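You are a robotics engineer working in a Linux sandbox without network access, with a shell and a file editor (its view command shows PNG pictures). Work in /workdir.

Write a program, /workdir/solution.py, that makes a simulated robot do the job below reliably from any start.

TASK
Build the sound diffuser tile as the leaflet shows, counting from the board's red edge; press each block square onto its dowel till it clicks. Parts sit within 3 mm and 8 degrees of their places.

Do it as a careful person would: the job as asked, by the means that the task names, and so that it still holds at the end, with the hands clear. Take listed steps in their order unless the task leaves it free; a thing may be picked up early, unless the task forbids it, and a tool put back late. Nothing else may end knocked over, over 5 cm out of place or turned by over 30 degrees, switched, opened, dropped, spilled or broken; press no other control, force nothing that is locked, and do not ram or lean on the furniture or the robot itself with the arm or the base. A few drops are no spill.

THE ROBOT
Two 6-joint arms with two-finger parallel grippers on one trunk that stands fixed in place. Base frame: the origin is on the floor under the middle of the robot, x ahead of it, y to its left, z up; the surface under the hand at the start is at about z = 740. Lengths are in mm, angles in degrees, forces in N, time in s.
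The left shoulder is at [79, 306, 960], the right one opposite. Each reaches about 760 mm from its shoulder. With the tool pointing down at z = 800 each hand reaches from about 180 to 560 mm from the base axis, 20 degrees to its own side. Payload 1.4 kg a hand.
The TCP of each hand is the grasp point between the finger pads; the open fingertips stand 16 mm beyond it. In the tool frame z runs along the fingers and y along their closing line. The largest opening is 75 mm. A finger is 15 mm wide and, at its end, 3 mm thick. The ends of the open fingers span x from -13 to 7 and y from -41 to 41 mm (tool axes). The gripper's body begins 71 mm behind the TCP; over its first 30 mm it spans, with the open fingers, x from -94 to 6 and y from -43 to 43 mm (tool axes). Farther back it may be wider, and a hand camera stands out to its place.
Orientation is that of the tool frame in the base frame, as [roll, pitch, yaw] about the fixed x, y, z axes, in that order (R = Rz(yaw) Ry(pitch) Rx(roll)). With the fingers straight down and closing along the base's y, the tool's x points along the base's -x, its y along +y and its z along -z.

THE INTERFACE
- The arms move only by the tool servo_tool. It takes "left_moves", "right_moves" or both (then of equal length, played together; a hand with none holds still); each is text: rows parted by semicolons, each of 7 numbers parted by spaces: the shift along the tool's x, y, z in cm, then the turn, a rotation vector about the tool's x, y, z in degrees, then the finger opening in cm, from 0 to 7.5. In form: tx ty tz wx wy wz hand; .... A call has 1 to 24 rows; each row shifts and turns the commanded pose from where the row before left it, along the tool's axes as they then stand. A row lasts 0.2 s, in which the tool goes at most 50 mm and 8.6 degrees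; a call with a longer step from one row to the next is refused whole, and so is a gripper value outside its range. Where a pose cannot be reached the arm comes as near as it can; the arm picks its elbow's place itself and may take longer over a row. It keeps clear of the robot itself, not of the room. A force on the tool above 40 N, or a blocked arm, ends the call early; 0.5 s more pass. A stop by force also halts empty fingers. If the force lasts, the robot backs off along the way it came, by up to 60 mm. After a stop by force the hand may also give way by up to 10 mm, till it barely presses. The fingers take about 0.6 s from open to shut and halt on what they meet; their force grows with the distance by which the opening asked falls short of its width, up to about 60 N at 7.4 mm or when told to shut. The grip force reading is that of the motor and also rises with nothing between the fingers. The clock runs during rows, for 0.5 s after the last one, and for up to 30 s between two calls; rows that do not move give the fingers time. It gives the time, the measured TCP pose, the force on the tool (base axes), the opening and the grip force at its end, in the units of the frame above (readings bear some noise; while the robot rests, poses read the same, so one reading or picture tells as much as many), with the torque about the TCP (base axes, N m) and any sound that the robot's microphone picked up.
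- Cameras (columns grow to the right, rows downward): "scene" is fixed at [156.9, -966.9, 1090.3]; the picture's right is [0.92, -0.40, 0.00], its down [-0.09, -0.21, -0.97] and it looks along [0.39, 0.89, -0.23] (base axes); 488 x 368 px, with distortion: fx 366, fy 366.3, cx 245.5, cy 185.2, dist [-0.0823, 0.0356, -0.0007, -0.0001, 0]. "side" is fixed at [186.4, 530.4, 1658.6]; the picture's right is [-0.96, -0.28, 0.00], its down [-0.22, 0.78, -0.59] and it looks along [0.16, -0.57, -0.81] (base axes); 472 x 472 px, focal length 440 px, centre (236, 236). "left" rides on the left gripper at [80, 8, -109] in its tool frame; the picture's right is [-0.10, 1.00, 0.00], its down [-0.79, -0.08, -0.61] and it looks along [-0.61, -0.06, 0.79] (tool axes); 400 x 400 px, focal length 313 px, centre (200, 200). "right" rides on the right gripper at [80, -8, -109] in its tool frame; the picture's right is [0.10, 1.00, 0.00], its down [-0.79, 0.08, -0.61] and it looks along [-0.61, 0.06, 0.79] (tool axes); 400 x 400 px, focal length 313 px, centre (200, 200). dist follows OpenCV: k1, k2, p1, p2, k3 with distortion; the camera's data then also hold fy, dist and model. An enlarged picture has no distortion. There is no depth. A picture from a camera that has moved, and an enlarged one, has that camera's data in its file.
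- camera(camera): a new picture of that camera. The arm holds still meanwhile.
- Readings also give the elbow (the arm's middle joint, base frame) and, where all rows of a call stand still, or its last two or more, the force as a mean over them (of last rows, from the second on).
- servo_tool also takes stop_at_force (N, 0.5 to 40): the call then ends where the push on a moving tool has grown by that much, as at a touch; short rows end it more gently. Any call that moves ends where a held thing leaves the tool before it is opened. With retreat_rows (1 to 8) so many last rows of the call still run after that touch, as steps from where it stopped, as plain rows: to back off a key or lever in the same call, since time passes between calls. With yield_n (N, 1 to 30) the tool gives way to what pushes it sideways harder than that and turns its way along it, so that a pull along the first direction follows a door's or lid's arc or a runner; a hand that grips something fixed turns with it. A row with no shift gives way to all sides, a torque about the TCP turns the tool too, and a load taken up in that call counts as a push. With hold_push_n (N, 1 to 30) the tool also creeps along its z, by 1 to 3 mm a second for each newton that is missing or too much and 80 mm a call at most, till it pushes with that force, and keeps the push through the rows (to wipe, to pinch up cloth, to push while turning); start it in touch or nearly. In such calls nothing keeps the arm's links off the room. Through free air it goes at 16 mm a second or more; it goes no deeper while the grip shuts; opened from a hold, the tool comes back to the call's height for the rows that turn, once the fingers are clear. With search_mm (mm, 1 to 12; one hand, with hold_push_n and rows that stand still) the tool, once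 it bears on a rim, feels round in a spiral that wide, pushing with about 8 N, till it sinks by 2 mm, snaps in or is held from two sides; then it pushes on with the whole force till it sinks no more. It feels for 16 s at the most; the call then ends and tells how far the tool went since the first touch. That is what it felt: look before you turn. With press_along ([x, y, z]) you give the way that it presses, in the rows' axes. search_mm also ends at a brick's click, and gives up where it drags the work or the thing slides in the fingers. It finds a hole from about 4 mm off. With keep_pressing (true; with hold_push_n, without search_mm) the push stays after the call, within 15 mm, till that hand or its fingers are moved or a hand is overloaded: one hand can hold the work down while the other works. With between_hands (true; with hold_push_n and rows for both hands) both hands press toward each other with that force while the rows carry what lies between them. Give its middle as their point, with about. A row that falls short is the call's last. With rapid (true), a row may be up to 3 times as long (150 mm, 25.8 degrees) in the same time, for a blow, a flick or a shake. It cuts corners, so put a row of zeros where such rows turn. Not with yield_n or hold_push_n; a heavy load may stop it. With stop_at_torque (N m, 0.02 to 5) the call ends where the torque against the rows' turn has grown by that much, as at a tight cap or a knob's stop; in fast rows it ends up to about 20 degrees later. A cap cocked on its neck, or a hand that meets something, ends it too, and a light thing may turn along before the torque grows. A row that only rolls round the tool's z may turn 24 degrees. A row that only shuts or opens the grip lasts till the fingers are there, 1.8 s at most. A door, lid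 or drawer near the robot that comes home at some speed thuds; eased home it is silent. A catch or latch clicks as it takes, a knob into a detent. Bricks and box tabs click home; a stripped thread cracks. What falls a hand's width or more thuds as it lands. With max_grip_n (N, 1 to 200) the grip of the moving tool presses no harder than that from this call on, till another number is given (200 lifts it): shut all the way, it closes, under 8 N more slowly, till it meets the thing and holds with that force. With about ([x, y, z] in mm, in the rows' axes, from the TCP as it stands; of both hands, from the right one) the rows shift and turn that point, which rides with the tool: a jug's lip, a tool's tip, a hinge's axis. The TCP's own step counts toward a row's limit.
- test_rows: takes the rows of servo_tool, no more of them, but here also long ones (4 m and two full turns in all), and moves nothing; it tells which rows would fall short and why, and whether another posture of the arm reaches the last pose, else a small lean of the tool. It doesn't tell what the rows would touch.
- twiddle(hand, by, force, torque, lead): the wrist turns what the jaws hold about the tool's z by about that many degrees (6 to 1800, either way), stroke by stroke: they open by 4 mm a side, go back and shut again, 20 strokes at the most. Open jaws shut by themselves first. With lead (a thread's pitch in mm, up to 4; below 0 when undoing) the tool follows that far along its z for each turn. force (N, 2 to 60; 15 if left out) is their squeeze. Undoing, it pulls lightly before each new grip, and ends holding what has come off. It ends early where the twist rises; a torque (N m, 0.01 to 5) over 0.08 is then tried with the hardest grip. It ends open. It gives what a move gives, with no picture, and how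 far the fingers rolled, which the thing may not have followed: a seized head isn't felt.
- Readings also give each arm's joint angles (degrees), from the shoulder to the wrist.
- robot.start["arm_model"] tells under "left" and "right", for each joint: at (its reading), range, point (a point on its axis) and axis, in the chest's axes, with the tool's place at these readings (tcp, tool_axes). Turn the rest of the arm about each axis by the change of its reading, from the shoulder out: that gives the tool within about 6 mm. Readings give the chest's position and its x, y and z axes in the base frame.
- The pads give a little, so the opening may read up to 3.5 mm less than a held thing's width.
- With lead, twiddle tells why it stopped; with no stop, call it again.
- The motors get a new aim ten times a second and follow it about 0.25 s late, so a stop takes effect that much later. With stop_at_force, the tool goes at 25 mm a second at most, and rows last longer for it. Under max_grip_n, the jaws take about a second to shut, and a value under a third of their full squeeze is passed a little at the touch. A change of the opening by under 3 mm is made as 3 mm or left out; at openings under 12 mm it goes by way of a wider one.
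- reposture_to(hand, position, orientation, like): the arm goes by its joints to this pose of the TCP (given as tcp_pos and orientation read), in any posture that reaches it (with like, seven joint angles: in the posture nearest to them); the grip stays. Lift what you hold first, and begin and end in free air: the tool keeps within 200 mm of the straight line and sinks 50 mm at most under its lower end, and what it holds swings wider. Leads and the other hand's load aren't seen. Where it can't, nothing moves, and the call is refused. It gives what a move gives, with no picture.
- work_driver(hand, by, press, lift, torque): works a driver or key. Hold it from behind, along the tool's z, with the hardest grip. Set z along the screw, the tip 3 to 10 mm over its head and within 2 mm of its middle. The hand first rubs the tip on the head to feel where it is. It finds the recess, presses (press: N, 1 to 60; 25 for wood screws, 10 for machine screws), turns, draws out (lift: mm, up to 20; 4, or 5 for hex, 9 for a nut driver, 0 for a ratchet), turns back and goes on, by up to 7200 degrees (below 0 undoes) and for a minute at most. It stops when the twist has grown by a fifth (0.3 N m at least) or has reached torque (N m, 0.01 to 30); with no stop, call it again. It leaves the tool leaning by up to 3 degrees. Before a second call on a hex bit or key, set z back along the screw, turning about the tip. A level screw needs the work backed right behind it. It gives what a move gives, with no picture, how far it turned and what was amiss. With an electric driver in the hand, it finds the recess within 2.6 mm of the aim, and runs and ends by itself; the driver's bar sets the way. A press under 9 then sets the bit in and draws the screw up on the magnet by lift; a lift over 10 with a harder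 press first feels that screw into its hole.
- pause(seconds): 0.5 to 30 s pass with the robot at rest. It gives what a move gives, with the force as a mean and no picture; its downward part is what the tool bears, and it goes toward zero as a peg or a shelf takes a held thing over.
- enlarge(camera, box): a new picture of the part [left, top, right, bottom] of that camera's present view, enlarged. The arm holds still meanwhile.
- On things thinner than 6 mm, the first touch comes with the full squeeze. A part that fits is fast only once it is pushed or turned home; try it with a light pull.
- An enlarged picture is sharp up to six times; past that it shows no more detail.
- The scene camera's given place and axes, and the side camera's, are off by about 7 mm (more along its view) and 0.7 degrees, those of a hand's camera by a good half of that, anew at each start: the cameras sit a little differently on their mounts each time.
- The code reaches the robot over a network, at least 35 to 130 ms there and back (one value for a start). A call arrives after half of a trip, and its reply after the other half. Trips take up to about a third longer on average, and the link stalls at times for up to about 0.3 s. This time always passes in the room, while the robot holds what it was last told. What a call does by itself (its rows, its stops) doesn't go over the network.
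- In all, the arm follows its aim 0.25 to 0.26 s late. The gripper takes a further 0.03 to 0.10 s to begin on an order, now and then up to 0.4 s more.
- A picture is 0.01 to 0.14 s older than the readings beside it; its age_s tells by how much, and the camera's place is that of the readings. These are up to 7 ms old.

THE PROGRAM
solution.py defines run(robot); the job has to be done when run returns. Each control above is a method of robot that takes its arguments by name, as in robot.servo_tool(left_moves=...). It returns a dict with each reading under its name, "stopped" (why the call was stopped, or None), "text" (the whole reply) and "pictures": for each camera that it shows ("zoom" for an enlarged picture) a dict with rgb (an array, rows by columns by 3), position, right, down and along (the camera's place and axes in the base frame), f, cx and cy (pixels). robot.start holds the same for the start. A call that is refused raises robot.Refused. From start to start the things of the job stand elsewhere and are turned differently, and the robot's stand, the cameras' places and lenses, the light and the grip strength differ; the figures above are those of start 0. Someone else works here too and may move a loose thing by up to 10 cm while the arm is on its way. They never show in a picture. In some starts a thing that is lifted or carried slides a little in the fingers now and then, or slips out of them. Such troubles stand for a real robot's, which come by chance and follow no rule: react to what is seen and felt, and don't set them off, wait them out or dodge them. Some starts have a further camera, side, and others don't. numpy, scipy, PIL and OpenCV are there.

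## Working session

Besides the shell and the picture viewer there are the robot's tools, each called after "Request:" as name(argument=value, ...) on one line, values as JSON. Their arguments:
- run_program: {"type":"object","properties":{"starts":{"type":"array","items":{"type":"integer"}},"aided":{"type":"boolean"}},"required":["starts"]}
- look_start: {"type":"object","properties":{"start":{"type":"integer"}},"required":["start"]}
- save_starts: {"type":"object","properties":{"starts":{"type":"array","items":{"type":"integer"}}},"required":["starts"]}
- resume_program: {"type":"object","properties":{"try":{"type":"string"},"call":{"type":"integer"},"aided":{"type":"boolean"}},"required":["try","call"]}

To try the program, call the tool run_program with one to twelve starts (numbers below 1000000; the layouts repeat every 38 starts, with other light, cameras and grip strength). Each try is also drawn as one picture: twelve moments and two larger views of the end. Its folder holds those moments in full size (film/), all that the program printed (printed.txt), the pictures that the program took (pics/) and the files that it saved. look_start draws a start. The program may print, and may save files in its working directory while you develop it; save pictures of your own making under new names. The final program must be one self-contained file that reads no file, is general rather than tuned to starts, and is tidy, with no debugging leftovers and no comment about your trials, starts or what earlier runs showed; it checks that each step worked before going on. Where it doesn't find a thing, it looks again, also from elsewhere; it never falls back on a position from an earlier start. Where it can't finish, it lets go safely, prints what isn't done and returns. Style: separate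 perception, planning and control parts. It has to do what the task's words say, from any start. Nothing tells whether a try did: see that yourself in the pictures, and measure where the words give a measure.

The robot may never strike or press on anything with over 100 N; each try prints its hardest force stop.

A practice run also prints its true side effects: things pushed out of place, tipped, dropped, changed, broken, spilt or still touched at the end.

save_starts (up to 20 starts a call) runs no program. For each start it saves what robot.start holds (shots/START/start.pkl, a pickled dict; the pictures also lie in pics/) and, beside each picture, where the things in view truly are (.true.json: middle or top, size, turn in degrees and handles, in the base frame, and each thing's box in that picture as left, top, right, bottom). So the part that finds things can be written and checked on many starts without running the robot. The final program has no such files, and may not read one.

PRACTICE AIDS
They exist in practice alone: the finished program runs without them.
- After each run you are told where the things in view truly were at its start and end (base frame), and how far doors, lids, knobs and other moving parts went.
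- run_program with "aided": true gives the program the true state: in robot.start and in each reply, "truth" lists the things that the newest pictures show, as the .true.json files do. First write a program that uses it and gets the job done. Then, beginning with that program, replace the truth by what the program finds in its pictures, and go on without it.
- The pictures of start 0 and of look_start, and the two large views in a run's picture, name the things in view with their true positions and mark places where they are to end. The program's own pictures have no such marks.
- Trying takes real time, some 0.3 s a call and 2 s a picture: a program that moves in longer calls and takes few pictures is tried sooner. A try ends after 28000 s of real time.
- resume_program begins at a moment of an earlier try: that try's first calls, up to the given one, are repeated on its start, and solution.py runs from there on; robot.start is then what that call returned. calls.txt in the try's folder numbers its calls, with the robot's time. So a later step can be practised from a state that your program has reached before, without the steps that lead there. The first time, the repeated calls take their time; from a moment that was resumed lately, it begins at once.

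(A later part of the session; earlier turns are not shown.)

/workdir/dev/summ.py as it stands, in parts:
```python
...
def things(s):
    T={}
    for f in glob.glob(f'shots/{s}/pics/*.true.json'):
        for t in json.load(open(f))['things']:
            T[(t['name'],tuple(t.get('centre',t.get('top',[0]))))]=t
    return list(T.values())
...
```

```bash
cd /workdir; cat src/1_view.py
```

```text
# ======================================================================================
# Perception
# ======================================================================================

COLOURS = ("beige", "orange", "purple", "grey", "red", "dowel", "pale")
BEIGE, ORANGE, PURPLE, GREY, RED, DOWEL, PALE = range(len(COLOURS))
OUTLINE, CREASE, THIN_LINE = range(3)

Marks = namedtuple("Marks", "point along outward colour form length")


def ramp(values, low, high):
    return np.clip((values - low) / (high - low), 0.0, 1.0)


class View:
    """One picture of a hand camera, with its pixels sorted into the colours of the job."""

    def __init__(self, arm, picture, opening):
        self.arm, self.opening = arm, opening
        self.rgb = np.asarray(picture["rgb"], np.float32)
        self.size = np.array(self.rgb.shape[1::-1])
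        self.focal = picture["f"]
        self.middle = np.array([picture["cx"], picture["cy"]]) - 0.5
        self.joints = arm.solve(read_camera_pose(picture) @ inverse(arm.mount))
        self.place()
        gripper = self._gripper_mask()
        margin = 2 * int(self.focal / 90) + 1
        self.free = cv2.dilate(gripper, np.ones((margin, margin), np.uint8)) == 0
        self.colours = self._sort_colours(gripper)

    def place(self):
        """Take the true poses of the tool and the camera from the arm's model."""
        self.tool = self.arm.true_tool(self.joints)
        self.camera = self.tool @ self.arm.true_mount()

    def to_camera(self, points):
        return (points - self.camera[:3, 3]) @ self.camera[:3, :3]

    def project(self, points):
        seen = self.to_camera(points)
        return seen[..., :2] / np.maximum(seen[..., 2:], 1.0) * self.focal + self.middle

    def rays(self, pixels):
        slopes = (pixels - self.middle) / self.focal
        return np.c_[slopes, np.ones(len(pixels))] @ self.camera[:3, :3].T

    def inside(self, pixels, border=0):
        return np.all((pixels >= border) & (pixels <= self.size - 1 - border), axis=-1)

    def at(self, image, pixels):
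        index = np.clip(np.rint(pixels), 0, self.size - 1).astype(int)
        return image[index[..., 1], index[..., 0]]

    def shows(self, pixels):
        return self.inside(pixels) & self.at(self.free, pixels)

    def flatten(self, image, origin, across, down, shape):
        """The image as it lies on a plane: pixel (i, j) is at origin + j across + i down."""
        lens = np.array([[self.focal, 0, self.middle[0]], [0, self.focal, self.middle[1]],
                         [0, 0, 1]])
        plane = np.array([across, down, origin - self.camera[:3, 3]], float).T
        warp = lens @ self.camera[:3, :3].T @ plane
        flat = cv2.warpPerspective(image.astype(np.float32), warp, (shape[1], shape[0]),
                                   flags=cv2.INTER_LINEAR | cv2.WARP_INVERSE_MAP)
        rows, columns = np.ogrid[:shape[0], :shape[1]]
        flat[warp[2, 0] * columns + warp[2, 1] * rows + warp[2, 2] < 10] = 0
        return flat

    def _gripper_mask(self):
        pieces = [box_corners((101, 150, 40)) + (-44, 0, -81)]
        for sign in (-1, 1):
            sections = [finger_corners(sign, self.opening, s) for s in FINGER_SECTIONS]
            pieces += [np.r_[a, b] for a, b in zip(sections, sections[1:])]
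        mask = np.zeros(self.rgb.shape[:2], np.uint8)
        for piece in pieces:
            pixels = np.rint(self.project(transform(self.tool, piece))).astype(np.int32)
            cv2.fillConvexPoly(mask, cv2.convexHull(pixels), 1)
        return mask

    def _white_balance(self, tint, light, gripper):
        """The camera's tint on colourless things: first the gripper's, then the table's."""
        if self.arm.neutral is None:
            core = cv2.erode(gripper, np.ones((31, 31), np.uint8)) > 0
            self.arm.neutral = np.median(tint[core], axis=0)
        bright = self.free & (light > 0.5 * np.percentile(light[self.free], 80))
        tints = tint[bright & (self.rgb.max(axis=2) < 250)][::5]
        neutral = self.arm.neutral
        for _ in range(4):
            near = tints[np.linalg.norm(tints - neutral, axis=1) < 0.1]
            if len(near) < 400:
                return self.arm.neutral
            neutral = near.mean(axis=0)
        self.arm.neutral = 0.7 * self.arm.neutral + 0.3 * neutral
        return neutral

    def _sort_colours(self, gripper):
        smooth = cv2.GaussianBlur(self.rgb, (0, 0), 0.8)
        logs, light = np.log(smooth + 6), smooth.mean(axis=2)
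        tint = logs[..., :2] - logs[..., 1:]
        tint = tint - self._white_balance(tint, light, gripper)
        reddish, yellowish = tint[..., 0], tint[..., 1]
        light = light / max(np.percentile(light[self.free], 85), 1.0)
        purple = ramp(0.5 * reddish - yellowish, 0.3, 0.5) * ramp(yellowish, -0.1, -0.25)
        red = ramp(reddish - 0.5 * yellowish, 0.55, 0.8) * (1 - purple)
        rest = 1 - purple - red
        deep = rest * ramp(yellowish + reddish, 0.7, 0.9)
        orange = deep * ramp(reddish - 0.3 * yellowish, 0.17, 0.27)
        beige = (rest - deep) * ramp(yellowish + 0.3 * reddish, 0.13, 0.23)
        grey = (rest - deep - beige) * ramp(light, 0.55, 0.4)
        pale = rest - deep - beige - grey
        return np.dstack([beige, orange, purple, grey, red, deep - orange, pale]).astype(np.float32)


def line_marks(view, start, end, outward, colour, form):
    """Evenly spaced points of a straight edge, to be looked for in the picture."""
    pixels = np.clip(view.project(np.array([start, end])), -400, 800)
    count = int(np.clip(np.linalg.norm(pixels[1] - pixels[0]) / 7, 2, 36))
    shares = 0.04 + 0.92 * (np.arange(count)[:, None] + 0.5) / count
    return Marks(start + shares * (end - start), np.tile(unit(end - start), (count, 1)),
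                 np.tile(outward, (count, 1)), np.full(count, colour), np.full(count, form),
                 np.full(count, 0.9 * np.linalg.norm(end - start) / count))


def join_marks(parts):
    return Marks(*(np.concatenate(field) for field in zip(*parts)))


class Body:
    """A box-shaped thing. Its pose is kept relative to its carrier: the board, a hand or none."""
    colour = PALE
    own_colours = ()

    def __init__(self, size, local):
        self.size, self.local = np.array(size, float), local
        self.carrier = None
        self.slot = None

    def pose(self, tool=None):
        if self.carrier is None:
            return self.local
        return (tool if isinstance(self.carrier, ArmModel) else self.carrier.local) @ self.local

    def box_marks(self, view, skip=()):
        """The box's edges that face the camera."""
        pose, half = self.pose(view.tool), self.size / 2
        eye = transform(inverse(pose), view.camera[:3, 3])
        faces = [sign * axis for axis in np.eye(3) for sign in (-1, 1)]
        parts = []
        for first, second in itertools.combinations(faces, 2):
            if first @ second or tuple(first + second) in skip:
                continue
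            middle, reach = (first + second) * half, (1 - abs(first + second)) * half
            sight = unit(eye - middle)
            low, high = sorted((first @ sight, second @ sight))
            if high > 0.03 and not 0 < low < 0.1:
                ends = transform(pose, [middle - reach, middle + reach])
                parts.append(line_marks(view, *ends, pose[:3, :3] @ unit(middle), self.colour,
                                        CREASE if low > 0 else OUTLINE))
        return parts

    def marks(self, view):
        return self.box_marks(view)


class Block(Body):
    """A block; its hole is in the face at -z."""

    def __init__(self, kind, local):
        super().__init__((BLOCK_WIDTH, BLOCK_WIDTH, BLOCK_HEIGHTS[kind]), local)
        self.kind, self.colour = kind, COLOURS.index(kind)
        self.own_colours = (self.colour,)
        self.cell = None

    def __repr__(self):
        return f"{self.kind} block"


class Board(Body):
    colour = BEIGE
    own_colours = (BEIGE, RED, DOWEL)

    def __init__(self, local):
        super().__init__(BOARD_SIZE, local)
        self.dowels = list(CELLS)

    def seat(self, cell, kind):
        """The pose of a block that is home on the cell's dowel."""
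        return self.local @ make_pose(cell_point(cell, BLOCK_HEIGHTS[kind] / 2))

    def marks(self, view):
        half, _, top = self.size / 2
        axes = self.local[:3, :3]

        def line(start, end, outward, colour, form):
            ends = transform(self.local, [(*start, top), (*end, top)])
            return line_marks(view, *ends, axes @ (*outward, 0), colour, form)

        parts = self.box_marks(view, skip=[(0, 1, 1)])
        for y, sign in ((half, 1), (half - RED_WIDTH, -1)):
            parts.append(line((-half, y), (half, y), (0, sign), RED, OUTLINE))
        for at in PITCH * np.arange(-2, 3):
            parts.append(line((at, -2 * PITCH), (at, 2 * PITCH), (1, 0), BEIGE, THIN_LINE))
            parts.append(line((-2 * PITCH, at), (2 * PITCH, at), (0, 1), BEIGE, THIN_LINE))
        turns = np.radians([0, 45, 90, 135, 180, 225, 270, 315])
        heights = DOWEL_HEIGHT * np.array([1, 1, 0.5, 0, 0, 0, 0.5, 1])
        for cell in self.dowels:
            foot = transform(self.local, cell_point(cell))
            away = foot - view.camera[:3, 3]
            angles = np.arctan2(away[1], away[0]) + turns
            outward = np.c_[np.cos(angles), np.sin(angles), np.zeros(8)]
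            parts.append(Marks(foot + DOWEL_RADIUS * outward + np.outer(heights, (0, 0, 1)),
                               outward[:, [1, 0, 2]] * (-1, 1, 0), outward, np.full(8, DOWEL),
                               np.full(8, OUTLINE), np.full(8, 2.0)))
        return parts


class Leaflet(Body):
    def __init__(self, local):
        super().__init__(LEAFLET_SIZE, local)

    def plan_points(self, points):
        """Where points (x, y) of the board are drawn in the leaflet's view from above."""
        flat = np.asarray(points)[:, :2] * PLAN_SCALE + PLAN_MIDDLE
        return transform(self.local, np.c_[flat, np.full(len(flat), self.size[2] / 2)])

    def marks(self, view):
        h = BOARD_SIZE[0] / 2
        r = h - RED_WIDTH
        edges = (((-h, h), (h, h), (0, 1), RED), ((-h, r), (h, r), (0, -1), RED),
                 ((-h, -h), (h, -h), (0, -1), BEIGE), ((-h, -h), (-h, r), (-1, 0), BEIGE),
                 ((h, -h), (h, r), (1, 0), BEIGE))
        return [line_marks(view, *self.plan_points([start, end]),
                           self.local[:3, :2] @ outward, colour, OUTLINE)
                for start, end, outward, colour in edges]


def finger_marks(view):
    """The outline of the open fingers, which tells how the camera sits on the tool."""
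    parts = []
    for sign in (-1, 1):
        tip, waist, hip, root = (finger_corners(sign, view.opening, s) for s in FINGER_SECTIONS[:4])
        edges = ((tip[1], waist[1], (0, sign, 0)), (waist[1], root[1], (0, sign, 0)),
                 (tip[3], waist[3], (0, -sign, 0)), (waist[3], hip[3], (0, -sign, 0)),
                 (tip[0], tip[1], (0, 0, 1)))
        parts += [line_marks(view, *transform(view.tool, [start, end]),
                             view.tool[:3, :3] @ outward, GREY, OUTLINE)
                  for start, end, outward in edges]
    return parts


def cast(view, bodies, pixels):
    """For each pixel, the index of the nearest body seen there (or -1) and its depth."""
    rays = view.rays(pixels)
    nearest, depth = np.full(len(pixels), -1), np.full(len(pixels), np.inf)
    for index, body in enumerate(bodies):
        pose = body.pose(view.tool)
        corners = view.project(transform(pose, box_corners(body.size)))
        near = np.flatnonzero(np.all((pixels >= corners.min(axis=0))
                                     & (pixels <= corners.max(axis=0)), axis=1))
        eye = transform(inverse(pose), view.camera[:3, 3])
        way = rays[near] @ pose[:3, :3] + 1e-12
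        a, b = (-body.size / 2 - eye) / way, (body.size / 2 - eye) / way
        enter, leave = np.minimum(a, b).max(axis=1), np.maximum(a, b).min(axis=1)
        hit = (enter < leave) & (enter > 0) & (enter < depth[near])
        nearest[near[hit]], depth[near[hit]] = index, enter[hit]
    return nearest, depth


def render(view, bodies, stride=2):
    """The picture's grid of body indices (-1 for none), at every stride-th pixel."""
    columns, rows = np.meshgrid(*(np.arange(0, n, stride) for n in view.size))
    nearest, _ = cast(view, bodies, np.c_[columns.ravel(), rows.ravel()].astype(float))
    return nearest.reshape(rows.shape)


class EdgeMatch:
    """The bodies' unhidden edge points, each paired with the edge found near it in a picture."""
    STEP, FLANK = 0.5, 2.0  # pixels

    def __init__(self, view, bodies, fitted, fingers):
        groups = [(bodies.index(body), body.marks(view)) for body in fitted]
        groups += [(-1, finger_marks(view))] if fingers else []
        marks = join_marks([part for _, parts in groups for part in parts])
        owner = np.concatenate([np.full(len(part.point), index)
                                for index, parts in groups for part in parts])
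        pixel = view.project(marks.point)
        along = view.project(marks.point + 0.1 * marks.along) - pixel
        normal = unit(along)[:, ::-1] * (1, -1)
        outward = view.project(marks.point + 0.1 * marks.outward) - pixel
        normal *= np.where(np.sum(normal * outward, axis=1) < 0, -1, 1)[:, None]
        half = np.minimum(5 * np.linalg.norm(along, axis=1) * marks.length, 4.0)
        along = unit(along) * half[:, None]
        depth = view.to_camera(marks.point)[:, 2]
        keep = view.inside(pixel, 5) & (depth > 25)
        for probe in (along, -along, -2.5 * normal, 2.5 * normal):
            other, other_depth = cast(view, bodies, pixel + probe)
            keep &= (owner < 0) | (view.at(view.free, pixel + probe)
                                   & ((other == owner) | (other_depth > depth - 3)))
        behind = np.array([body.colour for body in bodies] + [-1])[other]
        self.contrast = ((marks.form == OUTLINE) & (behind != marks.colour))[keep]
        self.view, self.owner, self.point = view, owner[keep], marks.point[keep]
        self.pixel, self.normal, self.along = pixel[keep], normal[keep], along[keep]
        self.colour, self.form = marks.colour[keep], marks.form[keep]
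        self.found, self.weight = self.pixel, np.zeros(len(self.pixel))

    def search(self, reach):
        """Find each point's edge within reach pixels along its normal."""
        flank = int(self.FLANK / self.STEP)
        count = int(np.ceil(reach.max() / self.STEP)) + flank
        offsets = self.STEP * np.arange(-count, count + 1)
        line = self.pixel[:, None] + offsets[:, None] * self.normal[:, None]
        profile = np.mean([cv2.remap(self.view.rgb, np.float32(line + share * self.along[:, None]),
                                     None, cv2.INTER_LINEAR, borderMode=cv2.BORDER_REPLICATE)
                           for share in np.linspace(-1, 1, 7)], axis=0)
        profile = cv2.GaussianBlur(profile, (7, 1), 1.1)
        light = profile.mean(axis=2)
        level = cv2.blur(light, (13, 1)) + 25
        signal = np.dstack([light, 2 * (profile[..., :2] - profile[..., 1:])])
        step = np.linalg.norm(np.gradient(signal, self.STEP, axis=1), axis=2) / level
        groove = (np.minimum(np.roll(light, 3, 1), np.roll(light, -3, 1)) - light) / level
        ridge = (np.roll(light, 3, 1) + np.roll(light, -3, 1) - 2 * light) / level
        strength = np.where((self.form == THIN_LINE)[:, None], ridge, step)
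        index = np.clip(np.rint(line), 0, self.view.size - 1).astype(int)
        own = self.view.colours[index[..., 1], index[..., 0], self.colour[:, None]]
        within, beyond = np.roll(own, flank, 1), np.roll(own, -flank, 1)
        fits = within * np.where(self.contrast[:, None], 1 - 0.7 * beyond, 0.5 + 0.5 * beyond)
        before, after = np.roll(strength, 1, 1), np.roll(strength, -1, 1)
        peak = (strength >= before) & (strength > after) & (strength > 0.012)
        peak &= (abs(offsets) <= reach[:, None]) & ((self.form != THIN_LINE)[:, None] | (groove > 0))
        quality = peak * fits * abs(strength) / (abs(strength) + 0.05)
        best = np.argmax(quality * np.exp(-0.7 * (offsets / reach[:, None]) ** 2), axis=1)
        pick = np.arange(len(best)), best
        curve = np.minimum(before[pick] - 2 * strength[pick] + after[pick], -1e-9)
        fine = np.clip(0.5 * (before[pick] - after[pick]) / curve, -0.5, 0.5)
        self.found = self.pixel + (offsets[best] + self.STEP * fine)[:, None] * self.normal
        self.weight = np.where(quality[pick] > 0.08, quality[pick], 0.0)

    def misses(self):
        return np.sum((self.found - self.view.project(self.point)) * self.normal, axis=1)

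    def sensitivity(self):
        """Rows: pixels along the normal per motion of the point's body in the base frame."""
        seen = self.view.to_camera(self.point)
        slope = np.c_[self.normal, -np.sum(self.normal * seen[:, :2], axis=1) / seen[:, 2]]
        slope = slope * (self.view.focal / seen[:, 2:]) @ self.view.camera[:3, :3].T
        return np.c_[slope, np.cross(self.point, slope)]


class Sighting(namedtuple("Sighting", "area colour marks edges")):
    """What a picture says of a body: the pixels where it should show, the share of them in
    its colour, the edge points in view and the share of them that lie on an edge."""

    @property
    def good(self):
        return self.marks >= 8 and self.colour > 0.7 and self.edges > 0.55

    @property
    def bad(self):
        return (self.area > 150 and self.colour < 0.6) or (self.marks >= 12 and self.edges < 0.4)


UNSEEN = Sighting(0, 0.0, 0, 0.0)


class Scene:
    """The things and both arms' errors, estimated together by an iterated Kalman filter."""
    SLOTS = 22
    EDGE_NOISE = 0.7  # pixels

    def __init__(self, start):
        self.arms = {side: ArmModel(side, start) for side in SIDES}
        self.bodies = []
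        self.board = self.leaflet = None
        self.covariance = np.diag(np.r_[ArmModel.PRIOR, ArmModel.PRIOR,
                                        np.zeros(6 * self.SLOTS)] ** 2)

    @property
    def blocks(self):
        return [body for body in self.bodies if isinstance(body, Block)]

    @staticmethod
    def _index(thing):
        if isinstance(thing, ArmModel):
            return np.arange(24) + (0 if thing.side == "left" else 24)
        return np.arange(6) + 48 + 6 * thing.slot

    def add(self, body):
        body.slot = min(set(range(self.SLOTS)) - {other.slot for other in self.bodies})
        self.bodies.append(body)

    def remove(self, body):
        self._fade(self._index(body), 0.0)
        self.bodies.remove(body)

    def assign(self, body, carrier, local):
        """Give the body a new carrier and pose, unrelated to the old ones."""
        body.carrier, body.local = carrier, local
        self._fade(self._index(body), 0.0)

    def _fade(self, index, share):
        self.covariance[index] *= share
        self.covariance[:, index] *= share

    def doubt(self, body, deviations):
        """Allow for a motion of the body, given along and about its own axes."""
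        index = self._index(body)
        self.covariance[index, index] += deviations ** 2

    def doubt_slide(self, body, mm, degrees):
        """Allow for the body's having slid and turned on a level surface."""
        index = self._index(body)
        axes = np.kron(np.eye(2), body.pose()[:3, :3].T) * spread([mm, mm, 0], [0, 0, degrees])
        self.covariance[np.ix_(index, index)] += axes @ axes.T

    def _renew_play(self, view):
        """The joints' play changes from one picture to the next."""
        index, kept = self._index(view.arm)[ArmModel.PLAY], 0.5
        self._fade(index, kept)
        view.arm.errors[ArmModel.PLAY] *= kept
        self.covariance[index, index] += (1 - kept ** 2) * ArmModel.PRIOR[ArmModel.PLAY] ** 2

    def snapshot(self):
        return (self.covariance.copy(), [(arm, arm.errors.copy()) for arm in self.arms.values()],
                [(body, body.local) for body in self.bodies])

    def restore(self, snapshot):
        covariance, arms, bodies = snapshot
        self.covariance, self.bodies = covariance.copy(), [body for body, _ in bodies]
        for arm, errors in arms:
            arm.errors = errors.copy()
        for body, local in bodies:
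            body.local = local

    def present(self, view):
        """The bodies that may show in the view."""
        bodies = []
        for body in self.bodies:
            if body.carrier is view.arm or not isinstance(body.carrier, ArmModel):
                corners = transform(body.pose(view.tool), box_corners(body.size))
                pixels = view.project(corners)
                if (np.all(pixels.max(axis=0) > 0) and np.all(pixels.min(axis=0) < view.size)
                        and view.to_camera(corners)[:, 2].max() > 30):
                    bodies.append(body)
        return bodies

    def _rows(self, view, bodies, match):
        """How each matched edge point moves in the picture with each number of the state."""
        slopes = match.sensitivity()
        tool, camera = view.arm.error_motions(view.joints)
        rows = np.zeros((len(slopes), len(self.covariance)))
        rows[:, self._index(view.arm)] = -slopes @ camera
        for owner in np.unique(match.owner):
            own = np.flatnonzero(match.owner == owner)
            carrier = view.arm
            if owner >= 0:
                body, carrier = bodies[owner], bodies[owner].carrier
                rows[np.ix_(own, self._index(body))] = slopes[own] @ adjoint(body.pose(view.tool))
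            if carrier is not None:
                motions = tool if carrier is view.arm else adjoint(carrier.pose())
                rows[np.ix_(own, self._index(carrier))] += slopes[own] @ motions
        return rows

    def _apply(self, snapshot, change):
        _, arms, bodies = snapshot
        for arm, errors in arms:
            arm.errors = errors + change[self._index(arm)]
        for body, local in bodies:
            body.local = local @ from_step(change[self._index(body)])

    def fit(self, view, ignore=(), fingers=False):
        """Bring the state into line with the edges in the view; returns each body's sighting."""
        self._renew_play(view)
        view.place()
        prior, covariance = self.snapshot(), self.covariance
        bodies = self.present(view)
        fitted = [body for body in bodies if body not in ignore]
        if not fitted and not fingers:
            return self._sightings(view, bodies, None)
        change, identity = np.zeros(len(covariance)), np.eye(len(covariance))
        gain, limit = identity, 14.0
        for _ in range(6):
            match = EdgeMatch(view, bodies, fitted, fingers)
            if not len(match.point):
                break
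            rows = self._rows(view, bodies, match)
            reach = np.clip(3 * np.sqrt(np.sum(rows @ covariance * rows, axis=1) + 1), 2, limit)
            match.search(reach)
            misses = match.misses() + rows @ change
            for scale in (0.5, 0.3, 0.2):
                weight = match.weight / (1 + ((misses - rows @ change) / (scale * reach)) ** 2) ** 2
                weighted = rows.T * weight / self.EDGE_NOISE ** 2
                gain = identity + covariance @ (weighted @ rows)
                change = np.linalg.solve(gain, covariance @ (weighted @ misses))
            self._apply(prior, change)
            view.place()
            match.weight[abs(misses - rows @ change) > 1.0] = 0
            if limit <= 2:
                break
            limit = max(2.0, 0.55 * reach.max())
        covariance = np.linalg.solve(gain, covariance)
        self.covariance = (covariance + covariance.T) / 2
        return self._sightings(view, bodies, match)

    @staticmethod
    def _sightings(view, bodies, match):
        stride = 3
        labels = np.where(view.free[::stride, ::stride], render(view, bodies, stride), -1)
        colours = view.colours[::stride, ::stride]
        sightings = {}
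        for index, body in enumerate(bodies):
            own = colours[labels == index][:, list(body.own_colours)].sum(axis=1)
            hits = match.weight[match.owner == index] > 0 if match else []
            share = 1.0 if not body.own_colours else float(own.mean()) if len(own) else 0.0
            sightings[body] = Sighting(len(own) * stride ** 2, share, len(hits),
                                       float(np.mean(hits)) if len(hits) else 0.0)
        return sightings

    def observe(self, view, fingers=False):
        """Fit the view; things that don't match get a wider search and are else left out."""
        for block in self.blocks:
            if block.carrier is None:
                self.doubt_slide(block, 0.15, 0.3)
        before = self.snapshot()
        sightings = self.fit(view, fingers=fingers)
        odd = [body for body, sighting in sightings.items()
               if sighting.bad or (sighting.marks >= 16 and not sighting.good)]
        if not odd:
            return sightings
        self.restore(before)
        for body in odd:
            self._widen(body)
        wider = self.fit(view, fingers=fingers)
        failed = [body for body in odd if not wider.get(body, UNSEEN).good]
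        if not failed:
            return wider
        self.restore(before)
        for body in set(odd) - set(failed):
            self._widen(body)
        final = self.fit(view, ignore=failed, fingers=fingers)
        return {**final, **{body: sightings[body] for body in failed}}

    def _widen(self, body):
        if isinstance(body.carrier, ArmModel):
            self.doubt(body, spread(4.0, 6.0))
        elif body.carrier is None:
            self.doubt_slide(body, 5.0, 8.0 if isinstance(body, Block) else 2.0)
        else:
            self.doubt_slide(body, 0.5, 2.0)
```

```bash
cd /workdir; cat src/2_find.py src/9_dev.py dev/build.py dev/t1.py dev/summ.py
```

```text
WORK_ORIGIN, WORK_SPAN = np.array([120.0, -620.0]), np.array([800.0, 1240.0])


def flatten_level(view, image, height, scale):
    """The image as it lies on a level plane over the work area: rows along y, columns along x."""
    shape = (int(WORK_SPAN[1] / scale), int(WORK_SPAN[0] / scale))
    return view.flatten(image, np.r_[WORK_ORIGIN, height], (scale, 0, 0), (0, scale, 0), shape)


def turned_grid(radius, scale, yaw):
    """The coordinates of a square template's pixels in axes turned by yaw."""
    ticks = scale * np.arange(-int(radius / scale), int(radius / scale) + 1)
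    x, y = np.meshgrid(ticks, ticks)
    return x * np.cos(yaw) + y * np.sin(yaw), y * np.cos(yaw) - x * np.sin(yaw)


def correlate(image, template):
    return cv2.filter2D(image, -1, template.astype(np.float32), borderType=cv2.BORDER_CONSTANT)


def best_spot(score, scale):
    _, value, _, spot = cv2.minMaxLoc(score)
    return value, scale * np.array(spot, float)


def find_board(views):
    """The board's pose, from its wooden square and red edge, or None."""
    scale, half = 4.0, BOARD_SIZE[0] / 2
    total = 0
    for view in views:
        wood = view.colours[..., BEIGE] + view.colours[..., RED]
        layers = np.dstack([wood, view.colours[..., RED], view.colours[..., PALE],
                            np.ones_like(wood)]) * view.free[..., None]
        total = total + flatten_level(view, layers, TABLE_Z + BOARD_SIZE[2], scale)
    wood, red, pale = (total[..., i] / np.maximum(total[..., 3], 1) for i in range(3))
    best = (0.45, None)
    for yaw in np.radians(np.arange(0, 360, 4)):
        x, y = turned_grid(160, scale, yaw)
        edge = np.maximum(abs(x), abs(y))
        square, rim = edge < half, (edge >= half) & (edge < half + 12)
        strip = square & (y > half - RED_WIDTH)
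        score = (correlate(wood - pale, 0.7 * square / square.sum())
                 - correlate(wood, 0.3 * rim / rim.sum()) + correlate(red, 0.4 * strip / strip.sum()))
        value, spot = best_spot(score, scale)
        if value > best[0]:
            middle = np.r_[WORK_ORIGIN + spot, TABLE_Z + BOARD_SIZE[2] / 2]
            best = (value, make_pose(middle, rot_z(yaw)))
    return best[1]


def find_leaflet(views, board):
    """The pose of the leaflet behind the board, from the outline of its plan, or None."""
    scale, half, shape = 2.5, BOARD_SIZE[0] / 2, (64, 360)
    x, y = (values / PLAN_SCALE for values in turned_grid(66, scale, 0.0))
    edge = np.maximum(abs(x), abs(y))
    strip = (edge < half) & (y > half - RED_WIDTH)
    templates = (strip, (edge < half) & (edge > 2 * PITCH) & ~strip,
                 (edge > half + 4) & (edge < half + 18) & (y < half))
    layers = [np.dstack([view.colours[..., [RED, BEIGE, PALE]], np.ones(view.free.shape)])
              * view.free[..., None] for view in views]
    best = (0.55, None)
    for gap, yaw in itertools.product(np.arange(90, 240, 6), np.radians([-10, 0, 10])):
        axes = rot_z(yaw - np.pi / 2) @ rot_x(np.pi / 2 - LEAFLET_LEAN)
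        origin = np.r_[board.local[:2, 3] + (gap, 0), TABLE_Z] - axes[:, 0] * scale * shape[1] / 2
        total = sum(view.flatten(layer, origin, scale * axes[:, 0], scale * axes[:, 1], shape)
                    for view, layer in zip(views, layers))
        score = sum(correlate(total[..., i] / np.maximum(total[..., 3], 2), part / part.sum())
                    for i, part in enumerate(templates)) / 3
        value, spot = best_spot(score, scale)
        if value > best[0]:
            middle = origin + axes @ np.r_[spot - PLAN_MIDDLE, -LEAFLET_SIZE[2] / 2]
            best = (value, make_pose(middle, axes))
    return best[1]


def colours_at(scene, views, points, surface):
    """The mean colour shares at points of a body, over the views that show them, or None."""
    seen = []
    for view in views:
        others = [body for body in scene.present(view) if body is not surface]
        pixels = view.project(points)
        _, depth = cast(view, others, pixels)
        clear = view.shows(pixels) & (depth > view.to_camera(points)[:, 2])
        seen.append(view.at(view.colours, pixels[clear]))
    seen = np.concatenate(seen)
    return seen.mean(axis=0) if len(seen) >= len(points) else None


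def find_dowels(scene, views):
    """The cells of the board that have a dowel, or None if some cell wasn't seen."""
    dowels = []
    for cell in CELLS:
        points = transform(scene.board.local, [cell_point(cell, z) for z in (4, 6, 8)])
        shares = colours_at(scene, views, points, scene.board)
        if shares is None:
            return None
        if shares[DOWEL] + shares[ORANGE] > 0.4:
            dowels.append(cell)
    return dowels


def read_plan(scene, views):
    """The kind of block that the leaflet shows on each dowel, or None if it isn't plain."""
    patch = np.array(list(itertools.product((-10, 0, 10), (-10, 0, 10), (0,))))
    plan = {}
    for cell in scene.board.dowels:
        points = scene.leaflet.plan_points(cell_point(cell) + patch)
        shares = colours_at(scene, views, points, scene.leaflet)
        if shares is None:
            return None
        votes = shares[[BEIGE, ORANGE, PURPLE, GREY]] + (0, 0, 0, shares[PALE])
        if votes.max() < 0.55:
            return None
        plan[cell] = COLOURS[int(np.argmax(votes))]
    return plan


def block_guesses(scene, views, kind, lying=False):
    """Poses on the table, best first, at which a block would explain left-over pixels."""
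    scale, colour, length = 2.0, COLOURS.index(kind), BLOCK_HEIGHTS[kind]
    height, long_side = (BLOCK_WIDTH, length) if lying else (length, BLOCK_WIDTH)
    votes = seen = 0
    for view in views:
        bodies = scene.present(view)
        labels = cv2.resize(render(view, bodies).astype(np.float32), tuple(map(int, view.size)),
                            interpolation=cv2.INTER_NEAREST).astype(int)
        hiding = [isinstance(body, Block) or body is scene.leaflet or body.colour == colour
                  for body in bodies]
        explained = np.zeros(labels.shape)
        for index, body in enumerate(bodies):
            own = view.colours[..., list(body.own_colours)].sum(axis=2) if body.own_colours else 1
            explained += hiding[index] * (labels == index) * own
        unknown = view.free * (1 - explained)
        top = flatten_level(view, np.dstack([view.colours[..., colour] * unknown, unknown]),
                            TABLE_Z + height, scale)
        other = unknown * (1 - view.colours[..., colour])
        below = np.maximum(*(flatten_level(view, other, TABLE_Z + share * height, scale)
                             for share in (0.15, 0.55)))
        votes, seen = votes + top[..., 0] * (1 - 0.7 * below), seen + top[..., 1]
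    footprint = (votes / np.maximum(seen, 1)).astype(np.float32)
    yaws = np.radians(np.arange(0, 180 if lying else 90, 10))
    scores = []
    for yaw in yaws:
        x, y = turned_grid(long_side / 2 + 22, scale, yaw)
        edge = np.maximum(abs(x) - long_side / 2, abs(y) - BLOCK_WIDTH / 2)
        face, rim = edge < -1, (edge > 1) & (edge < 8)
        scores.append(correlate(footprint, face / face.sum() - rim / rim.sum()))
    score, turn = np.max(scores, axis=0), np.argmax(scores, axis=0)
    guesses = []
    while len(guesses) < 8:
        _, value, _, spot = cv2.minMaxLoc(score)
        if value < 0.3:
            break
        rotation = rot_z(yaws[turn[spot[::-1]]]) @ rot_y(np.pi / 2 if lying else 0.0)
        guesses.append(make_pose(np.r_[WORK_ORIGIN + scale * np.array(spot), TABLE_Z + height / 2],
                                 rotation))
        cv2.circle(score, spot, int(30 / scale), 0, -1)
    return guesses


def try_block(scene, views, block):
    """Fit a supposed block to the views; returns how well it matches, 0 to 1. Nothing else
    in the scene changes."""
    before, cameras = scene.snapshot(), [(view.tool, view.camera) for view in views]
    scene.add(block)
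    scene.doubt_slide(block, 3.0, 6.0)
    top = transform(block.local, (0, 0, block.size[2] / 2))
    showing = [view for view in views if view.shows(view.project(top))]
    showing.sort(key=lambda view: np.linalg.norm((view.camera[:3, 3] - top) * (1, 1, 0.3)))
    sightings = [scene.fit(view).get(block, UNSEEN) for view in showing[:3]]
    scene.restore(before)
    for view, poses in zip(views, cameras):
        view.tool, view.camera = poses
    marks = sum(sighting.marks for sighting in sightings)
    return sum(s.marks * s.colour * s.edges for s in sightings) / marks if marks >= 12 else 0.0


def find_blocks(scene, views, wanted):
    """Add to the scene the standing blocks seen in the views, up to the wanted numbers."""
    for kind in reversed(BLOCK_HEIGHTS):
        missing = wanted[kind] - sum(block.kind == kind for block in scene.blocks)
        for guess in block_guesses(scene, views, kind) if missing > 0 else ():
            block = Block(kind, guess)
            quality = try_block(scene, views, block)
            log("guess", kind, guess[:2, 3], block.local[:2, 3], round(quality, 2))  # DEV
            if quality > 0.55:
                scene.add(block)
                scene.doubt_slide(block, 2.0, 3.0)
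                missing -= 1
                if not missing:
                    break




import pickle, time
np.set_printoptions(precision=1, suppress=True, linewidth=200)
cv2.setNumThreads(1)
def log(*a): print(*a, flush=True)
def overlay(scene, view, scale=1):
    im=cv2.resize(view.rgb[...,::-1].astype(np.uint8),None,fx=scale,fy=scale,interpolation=cv2.INTER_CUBIC)
    b=scene.present(view)
    m=EdgeMatch(view,b,b,view.opening>70) if b else None
    if m and len(m.point):
        m.search(np.full(len(m.point),2.))
        for p,ok in zip(m.pixel,(m.weight>0)&(abs(m.misses())<1)):
            cv2.circle(im,tuple(np.rint(((p+.5)*scale-.5)*16).astype(int).tolist()),16,(0,255,0) if ok else (255,0,255),-1,cv2.LINE_AA,4)
    return im
import glob,sys,re
src=''.join(open(f).read() for f in sorted(glob.glob('/workdir/src/[0-8]*.py')))
if 'final' in sys.argv:
    src=''.join(l for l in src.splitlines(True) if not l.rstrip().endswith('# DEV'))
else:
    src='import os\nos.environ["OPENBLAS_NUM_THREADS"]="1"\n'+src+open('/workdir/src/9_dev.py').read()
open('/workdir/solution.py','w').write(src.rstrip()+'\n')
import sys; sys.path.insert(0,'/workdir')
from solution import *
ims=[]
for s in map(int,sys.argv[1:]):
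    D=pickle.load(open(f'runs/006_start{s}/log.pkl','rb')); st=pickle.load(open(f'shots/{s}/start.pkl','rb'))
    sc=Scene(st); views=[]; t0=time.time(); done=set()
    for e in sorted(D['log'],key=lambda e:e['tag']!='cal'):
        v=View(sc.arms[e['h']],e['pic'],75.)
        if sc.board is None:
            sc.board=Board(find_board([v])); sc.add(sc.board); sc.doubt_slide(sc.board,40,8)
        S=sc.fit(v,fingers=True)
        if e['h'] not in done or not S.get(sc.board,UNSEEN).good: print(e['h'],e['tag'],S.get(sc.board))
        done.add(e['h']); views.append(View(sc.arms[e['h']],e['pic'],75.))
    print(s,'board',sc.board.local[:3,3],D['truth'][0]['centre'],time.time()-t0,[a.errors[12:15] for a in sc.arms.values()])
    p=find_leaflet(views,sc.board); print(p[:3,3],time.time()-t0)
    sc.leaflet=Leaflet(p); sc.add(sc.leaflet); sc.doubt_slide(sc.leaflet,10,5); sc.doubt(sc.leaflet,spread(3,.3))
    for v in views: sc.fit(v)
    sc.board.dowels=find_dowels(sc,views); plan=read_plan(sc,views); print(''.join(plan.get(c,'-')[0] for c in CELLS),sc.leaflet.local[:3,3],time.time()-t0)
    find_blocks(sc,views,Counter(plan.values())); print(time.time()-t0)
    for v in views: sc.observe(v)
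    for b in sc.blocks:
        t=min(D['truth'],key=lambda t:np.linalg.norm(t['centre']-b.local[:3,3])); print(b,t['name'],(b.local[:2,3]-sc.board.local[:2,3])-(np.array(t['centre'][:2])-D['truth'][0]['centre'][:2]),round((np.degrees(np.arctan2(b.local[1,0],b.local[0,0]))-t['yaw']+45)%90-45,1))
    ims+=[overlay(sc,v,1.5) for v in (views[1],views[13],views[-1])]
    pickle.dump((sc,views),open(f'/tmp/sc{s}.pkl','wb'))
cv2.imwrite('view/a.png',np.vstack([np.hstack(ims[i:i+3]) for i in range(0,len(ims),3)]))
import pickle,json,glob,numpy as np
from PIL import Image, ImageDraw
def things(s):
    T={}
    for f in glob.glob(f'shots/{s}/pics/*.true.json'):
        for t in json.load(open(f))['things']:
            T[(t['name'],tuple(t.get('centre',t.get('top',[0]))))]=t
    return list(T.values())
if __name__=='__main__':
  for s in range(38):
    d=pickle.load(open(f'shots/{s}/start.pkl','rb'))
    T=things(s)
    from collections import Counter
    b=[t for t in T if 'block' not in t['name']]
    print(s,list(d['pictures']),[(t['name'],t['centre'],t['size'],t['yaw']) for t in b],dict(Counter((t['name'][:-6],)+tuple(t['size']) for t in T if 'block' in t['name'])))
```

View /workdir/start0/pics/000_side.png

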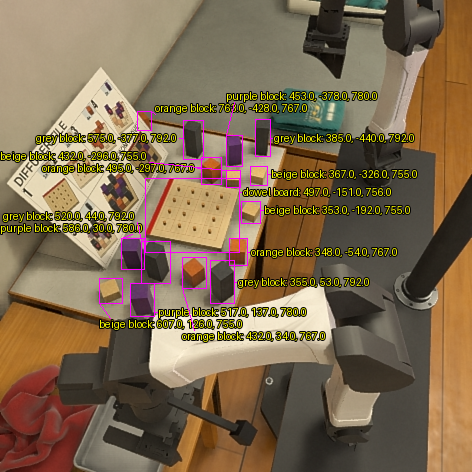

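```bash
cd /workdir; cat dev/lay.py; ls runs; ls runs/009_* | head -30; python3 - <<'E'
import sys; sys.path.insert(0,'dev')
from summ import *
for t in things(0): print(t)
E
```

```text
import sys; sys.path.insert(0,'dev')
from summ import things
import numpy as np, cv2, pickle
col={'purple':(160,40,120),'beige':(120,190,220),'grey':(70,70,70),'orange':(20,110,240),'dowel':(170,220,240)}
W=260;S=0.24
M=np.full((7*230,6*W+20,3),255,np.uint8)
for s in range(38):
    ox,oy=(s%6)*W+W//2,(s//6)*230+222
    P=lambda p:(int(ox-p[1]*S),int(oy-p[0]*S))
    for sg in(1,-1):
        cv2.circle(M,P((60,300*sg)),3,(0,0,0),-1)
        pts=[P((60+530*np.cos(a),300*sg+530*np.sin(a))) for a in sg*np.linspace(-0.6,0.4,20)]
        cv2.polylines(M,[np.array(pts)],False,(0,200,0))
    for t in things(s):
        a=np.radians(t['yaw']);R=np.array([[np.cos(a),-np.sin(a)],[np.sin(a),np.cos(a)]])
        c=np.array([[1,1],[1,-1],[-1,-1],[-1,1]])*t['size'][0]/2@R.T+t['centre'][:2]
        cv2.fillPoly(M,[np.array([P(p) for p in c])],col[t['name'].split()[0]],cv2.LINE_AA)
    cv2.putText(M,str(s),(ox-10,oy-5),0,0.5,(0,0,255))
    B=[t for t in things(s) if 'block' in t['name']]
    C=np.array([t['centre'][:2] for t in B])
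    D=np.linalg.norm(C[:,None]-C[None],axis=2)+np.eye(len(C))*1e3
    r=np.minimum(np.linalg.norm(C-[60,300],axis=1),np.linalg.norm(C-[60,-300],axis=1))
    print(s,'mind %.0f'%D.min(),'reach',np.sort(r).round()[[0,1,-3,-2,-1]],B[r.argmax()]['name'],C[r.argmax()],C[r.argmin()],set(t['foot_top_z'][0] for t in B))
cv2.imwrite('view/a.png',M)
002_start1
004_start0
005_start0
006_start0
006_start1
006_start11
006_start23
006_start4
006_start6
007_start0
008_start0
009_start0
009_start19
009_start9
runs/009_start0:
calls.txt
film
film.png
log.pkl
pics
printed.txt
solution.py

runs/009_start19:
calls.txt
film
film.png
log.pkl
pics
printed.txt
solution.py

runs/009_start9:
calls.txt
film
film.png
log.pkl
pics
printed.txt
solution.py
{'name': 'dowel board', 'centre': [497.0, -151.0, 756.0], 'size': [200.0, 200.0, 32.0], 'yaw': -87.0, 'tilt': 0, 'foot_top_z': [740.0, 772.0]}
{'name': 'purple block', 'centre': [517.0, 137.0, 780.0], 'size': [38.0, 38.0, 80.0], 'yaw': 21.0, 'tilt': 0, 'foot_top_z': [740.0, 820.0], 'box': [0, 239, 43, 286]}
{'name': 'beige block', 'centre': [607.0, 126.0, 755.0], 'size': [38.0, 38.0, 30.0], 'yaw': -48.0, 'tilt': 0, 'foot_top_z': [740.0, 770.0]}
{'name': 'grey block', 'centre': [385.0, -440.0, 792.0], 'size': [38.0, 38.0, 105.0], 'yaw': 100.0, 'tilt': 0, 'foot_top_z': [740.0, 845.0]}
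{'name': 'orange block', 'centre': [763.0, -428.0, 767.0], 'size': [38.0, 38.0, 55.0], 'yaw': -39.0, 'tilt': 0, 'foot_top_z': [740.0, 795.0]}
{'name': 'beige block', 'centre': [367.0, -326.0, 755.0], 'size': [38.0, 38.0, 30.0], 'yaw': -92.0, 'tilt': 0, 'foot_top_z': [740.0, 770.0]}
{'name': 'grey block', 'centre': [355.0, 53.0, 792.0], 'size': [38.0, 38.0, 105.0], 'yaw': 56.0, 'tilt': 0, 'foot_top_z': [740.0, 845.0]}
{'name': 'orange block', 'centre': [348.0, -54.0, 767.0], 'size': [38.0, 38.0, 55.0], 'yaw': 100.0, 'tilt': 0, 'foot_top_z': [740.0, 795.0]}
{'name': 'purple block', 'centre': [453.0, -378.0, 780.0], 'size': [38.0, 38.0, 80.0], 'yaw': -151.0, 'tilt': 0, 'foot_top_z': [740.0, 820.0]}
{'name': 'orange block', 'centre': [432.0, 34.0, 767.0], 'size': [38.0, 38.0, 55.0], 'yaw': -122.0, 'tilt': 0, 'foot_top_z': [740.0, 795.0]}
{'name': 'purple block', 'centre': [586.0, 30.0, 780.0], 'size': [38.0, 38.0, 80.0], 'yaw': 105.0, 'tilt': 0, 'foot_top_z': [740.0, 820.0]}
{'name': 'beige block', 'centre': [353.0, -192.0, 755.0], 'size': [38.0, 38.0, 30.0], 'yaw': 79.0, 'tilt': 0, 'foot_top_z': [740.0, 770.0]}
{'name': 'grey block', 'centre': [575.0, -377.0, 792.0], 'size': [38.0, 38.0, 105.0], 'yaw': -7.0, 'tilt': 0, 'foot_top_z': [740.0, 845.0]}
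{'name': 'orange block', 'centre': [495.0, -297.0, 767.0], 'size': [38.0, 38.0, 55.0], 'yaw': -114.0, 'tilt': 0, 'foot_top_z': [740.0, 795.0]}
{'name': 'beige block', 'centre': [432.0, -296.0, 755.0], 'size': [38.0, 38.0, 30.0], 'yaw': 102.0, 'tilt': 0, 'foot_top_z': [740.0, 770.0]}
{'name': 'grey block', 'centre': [520.0, 44.0, 792.0], 'size': [38.0, 38.0, 105.0], 'yaw': 172.0, 'tilt': 0, 'foot_top_z': [740.0, 845.0]}
```

```bash
cd /workdir; python3 dev/lay.py | cut -c1-110; cat runs/009_start0/solution.py
```

```text
0 mind 63 reach [308. 312. 574. 591. 715.] orange block [ 763. -428.] [ 367. -326.] {740.0}
1 mind 74 reach [152. 197. 438. 445. 546.] orange block [ 603. -356.] [ 212. -308.] {740.0}
2 mind 69 reach [189. 205. 425. 431. 496.] grey block [548. 212.] [ 244. -341.] {740.0}
3 mind 66 reach [211. 247. 457. 474. 599.] grey block [ 654. -381.] [ 266. -253.] {740.0}
4 mind 64 reach [270. 305. 534. 571. 608.] beige block [650. 154.] [ 324. -245.] {740.0}
5 mind 65 reach [194. 216. 437. 493. 511.] grey block [555. 175.] [ 243. -236.] {740.0}
6 mind 59 reach [225. 234. 437. 441. 462.] grey block [517. 235.] [ 274. -371.] {740.0}
7 mind 69 reach [268. 273. 498. 550. 583.] grey block [ 634. -197.] [ 325. -262.] {740.0}
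8 mind 64 reach [254. 284. 521. 604. 619.] grey block [ 676. -364.] [ 314. -291.] {740.0}
9 mind 63 reach [307. 350. 534. 572. 585.] grey block [622. 138.] [ 363. -252.] {740.0}
10 mind 62 reach [257. 273. 467. 485. 485.] grey block [533. 192.] [ 317. -300.] {740.0}
11 mind 59 reach [266. 278. 525. 582. 659.] beige block [701. 145.] [ 318. -365.] {740.0}
12 mind 65 reach [271. 288. 471. 528. 583.] grey block [639. 235.] [ 317. -213.] {740.0}
13 mind 67 reach [215. 226. 451. 551. 558.] grey block [ 617. -264.] [ 271. -340.] {740.0}
14 mind 64 reach [248. 260. 507. 519. 631.] grey block [669. 134.] [ 299. -367.] {740.0}
15 mind 72 reach [254. 282. 542. 575. 588.] grey block [ 634. -429.] [ 313. -278.] {740.0}
16 mind 63 reach [173. 187. 425. 430. 435.] grey block [ 493. -337.] [ 224. -246.] {740.0}
17 mind 66 reach [263. 287. 471. 500. 600.] purple block [660. 281.] [ 319. -254.] {740.0}
18 mind 68 reach [233. 267. 497. 503. 548.] grey block [584. 139.] [ 293. -290.] {740.0}
19 mind 64 reach [323. 331. 548. 550. 556.] purple block [ 610. -381.] [ 378. -355.] {740.0}
20 mind 71 reach [327. 339. 589. 616. 694.] beige block [741. 164.] [ 385. -262.] {740.0}
21 mind 65 reach [257. 271. 469. 497. 522.] grey block [567. 176.] [311. 243.] {740.0}
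22 mind 65 reach [317. 340. 550. 594. 656.] orange block [705. 179.] [ 361. -398.] {740.0}
23 mind 66 reach [308. 309. 588. 659. 708.] orange block [ 762. -205.] [365. 255.] {740.0}
24 mind 62 reach [240. 271. 473. 497. 620.] beige block [ 670. -410.] [ 288. -374.] {740.0}
25 mind 68 reach [294. 340. 549. 565. 572.] purple block [631. 340.] [353. 324.] {740.0}
26 mind 62 reach [267. 281. 479. 492. 551.] grey block [610. 330.] [327. 292.] {740.0}
27 mind 63 reach [241. 250. 454. 513. 553.] grey block [610. 239.] [ 300. -326.] {740.0}
28 mind 65 reach [272. 287. 486. 488. 662.] grey block [718. 226.] [ 313. -199.] {740.0}
29 mind 64 reach [240. 284. 451. 516. 525.] grey block [582. 246.] [ 267. -178.] {740.0}
30 mind 73 reach [259. 308. 508. 513. 607.] grey block [664. 363.] [301. 206.] {740.0}
31 mind 68 reach [246. 254. 439. 536. 599.] purple block [ 659. -295.] [301. 249.] {740.0}
32 mind 59 reach [280. 284. 523. 607. 654.] orange block [704. 184.] [ 302. -160.] {740.0}
33 mind 68 reach [234. 277. 476. 484. 575.] grey block [613. 142.] [ 292. -329.] {740.0}
34 mind 68 reach [241. 258. 412. 422. 496.] grey block [545. 198.] [ 266. -174.] {740.0}
35 mind 68 reach [162. 185. 415. 423. 498.] grey block [ 551. -216.] [ 221. -280.] {740.0}
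36 mind 64 reach [252. 260. 489. 502. 652.] orange block [ 711. -256.] [312. 294.] {740.0}
37 mind 62 reach [296. 326. 530. 549. 653.] grey block [709. 230.] [348. 231.] {740.0}
import sys,pickle,time; sys.path.insert(0,'/workdir/dev')
from kin import *
def run(robot):
    out=[]; rng=np.random.default_rng(1)
    for h in SG: robot.reposture_to(hand=h,position=[230,450*SG[h],1000],orientation=[180,0,180])
    for h,s in SG.items():
      for T in (tool((380,s*120,900),0,10),tool((540,s*330,930),0,35)):
        r=robot.reposture_to(hand=h,position=list(T[:3,3]),orientation=list(Rot.from_matrix(T[:3,:3]).as_euler('xyz',degrees=True)))
        a0=ik(h,T); cmd=a0
        for mode in ['plain','d1','d2','d3','d4']*4:
            a=a0+np.radians(rng.normal(0,.7,6)); base=np.radians([.6,.8,.8,1.5,1.5,1.5])
            k={'plain':[0,0,0],'d1':[1,-.85,.7,-.55,.4,-.25,.1,0],'d2':[2,-1.7,1.4,-1.1,.8,-.5,.2,0],'d3':[.9,.9,-.7,-.7,.5,.5,-.35,-.35,.2,.2,0],'d4':[1.2,-1,.6,-.3,0]}[mode]
            rows=[]
            for x in k:
                n=a+base*x*[1,-1,1,1,1,1]; rows.append(lg(inv(fk(h,cmd))@fk(h,n))); cmd=n
            prev=ik(h,read_tool(h,r))
            r=robot.servo_tool(**{h+'_moves':';'.join(' '.join('%.4f'%x for x in [*v[:3]/10,*v[3:],7.5]) for v in rows)},rapid=mode=='d2')
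            out.append((h,mode,T[0,3],np.degrees(a-prev),np.degrees(ik(h,read_tool(h,r))-a),r['stopped']))
      robot.reposture_to(hand=h,position=[230,450*SG[h],1000],orientation=[180,0,180])
    pickle.dump(out,open('log.pkl','wb'))
```

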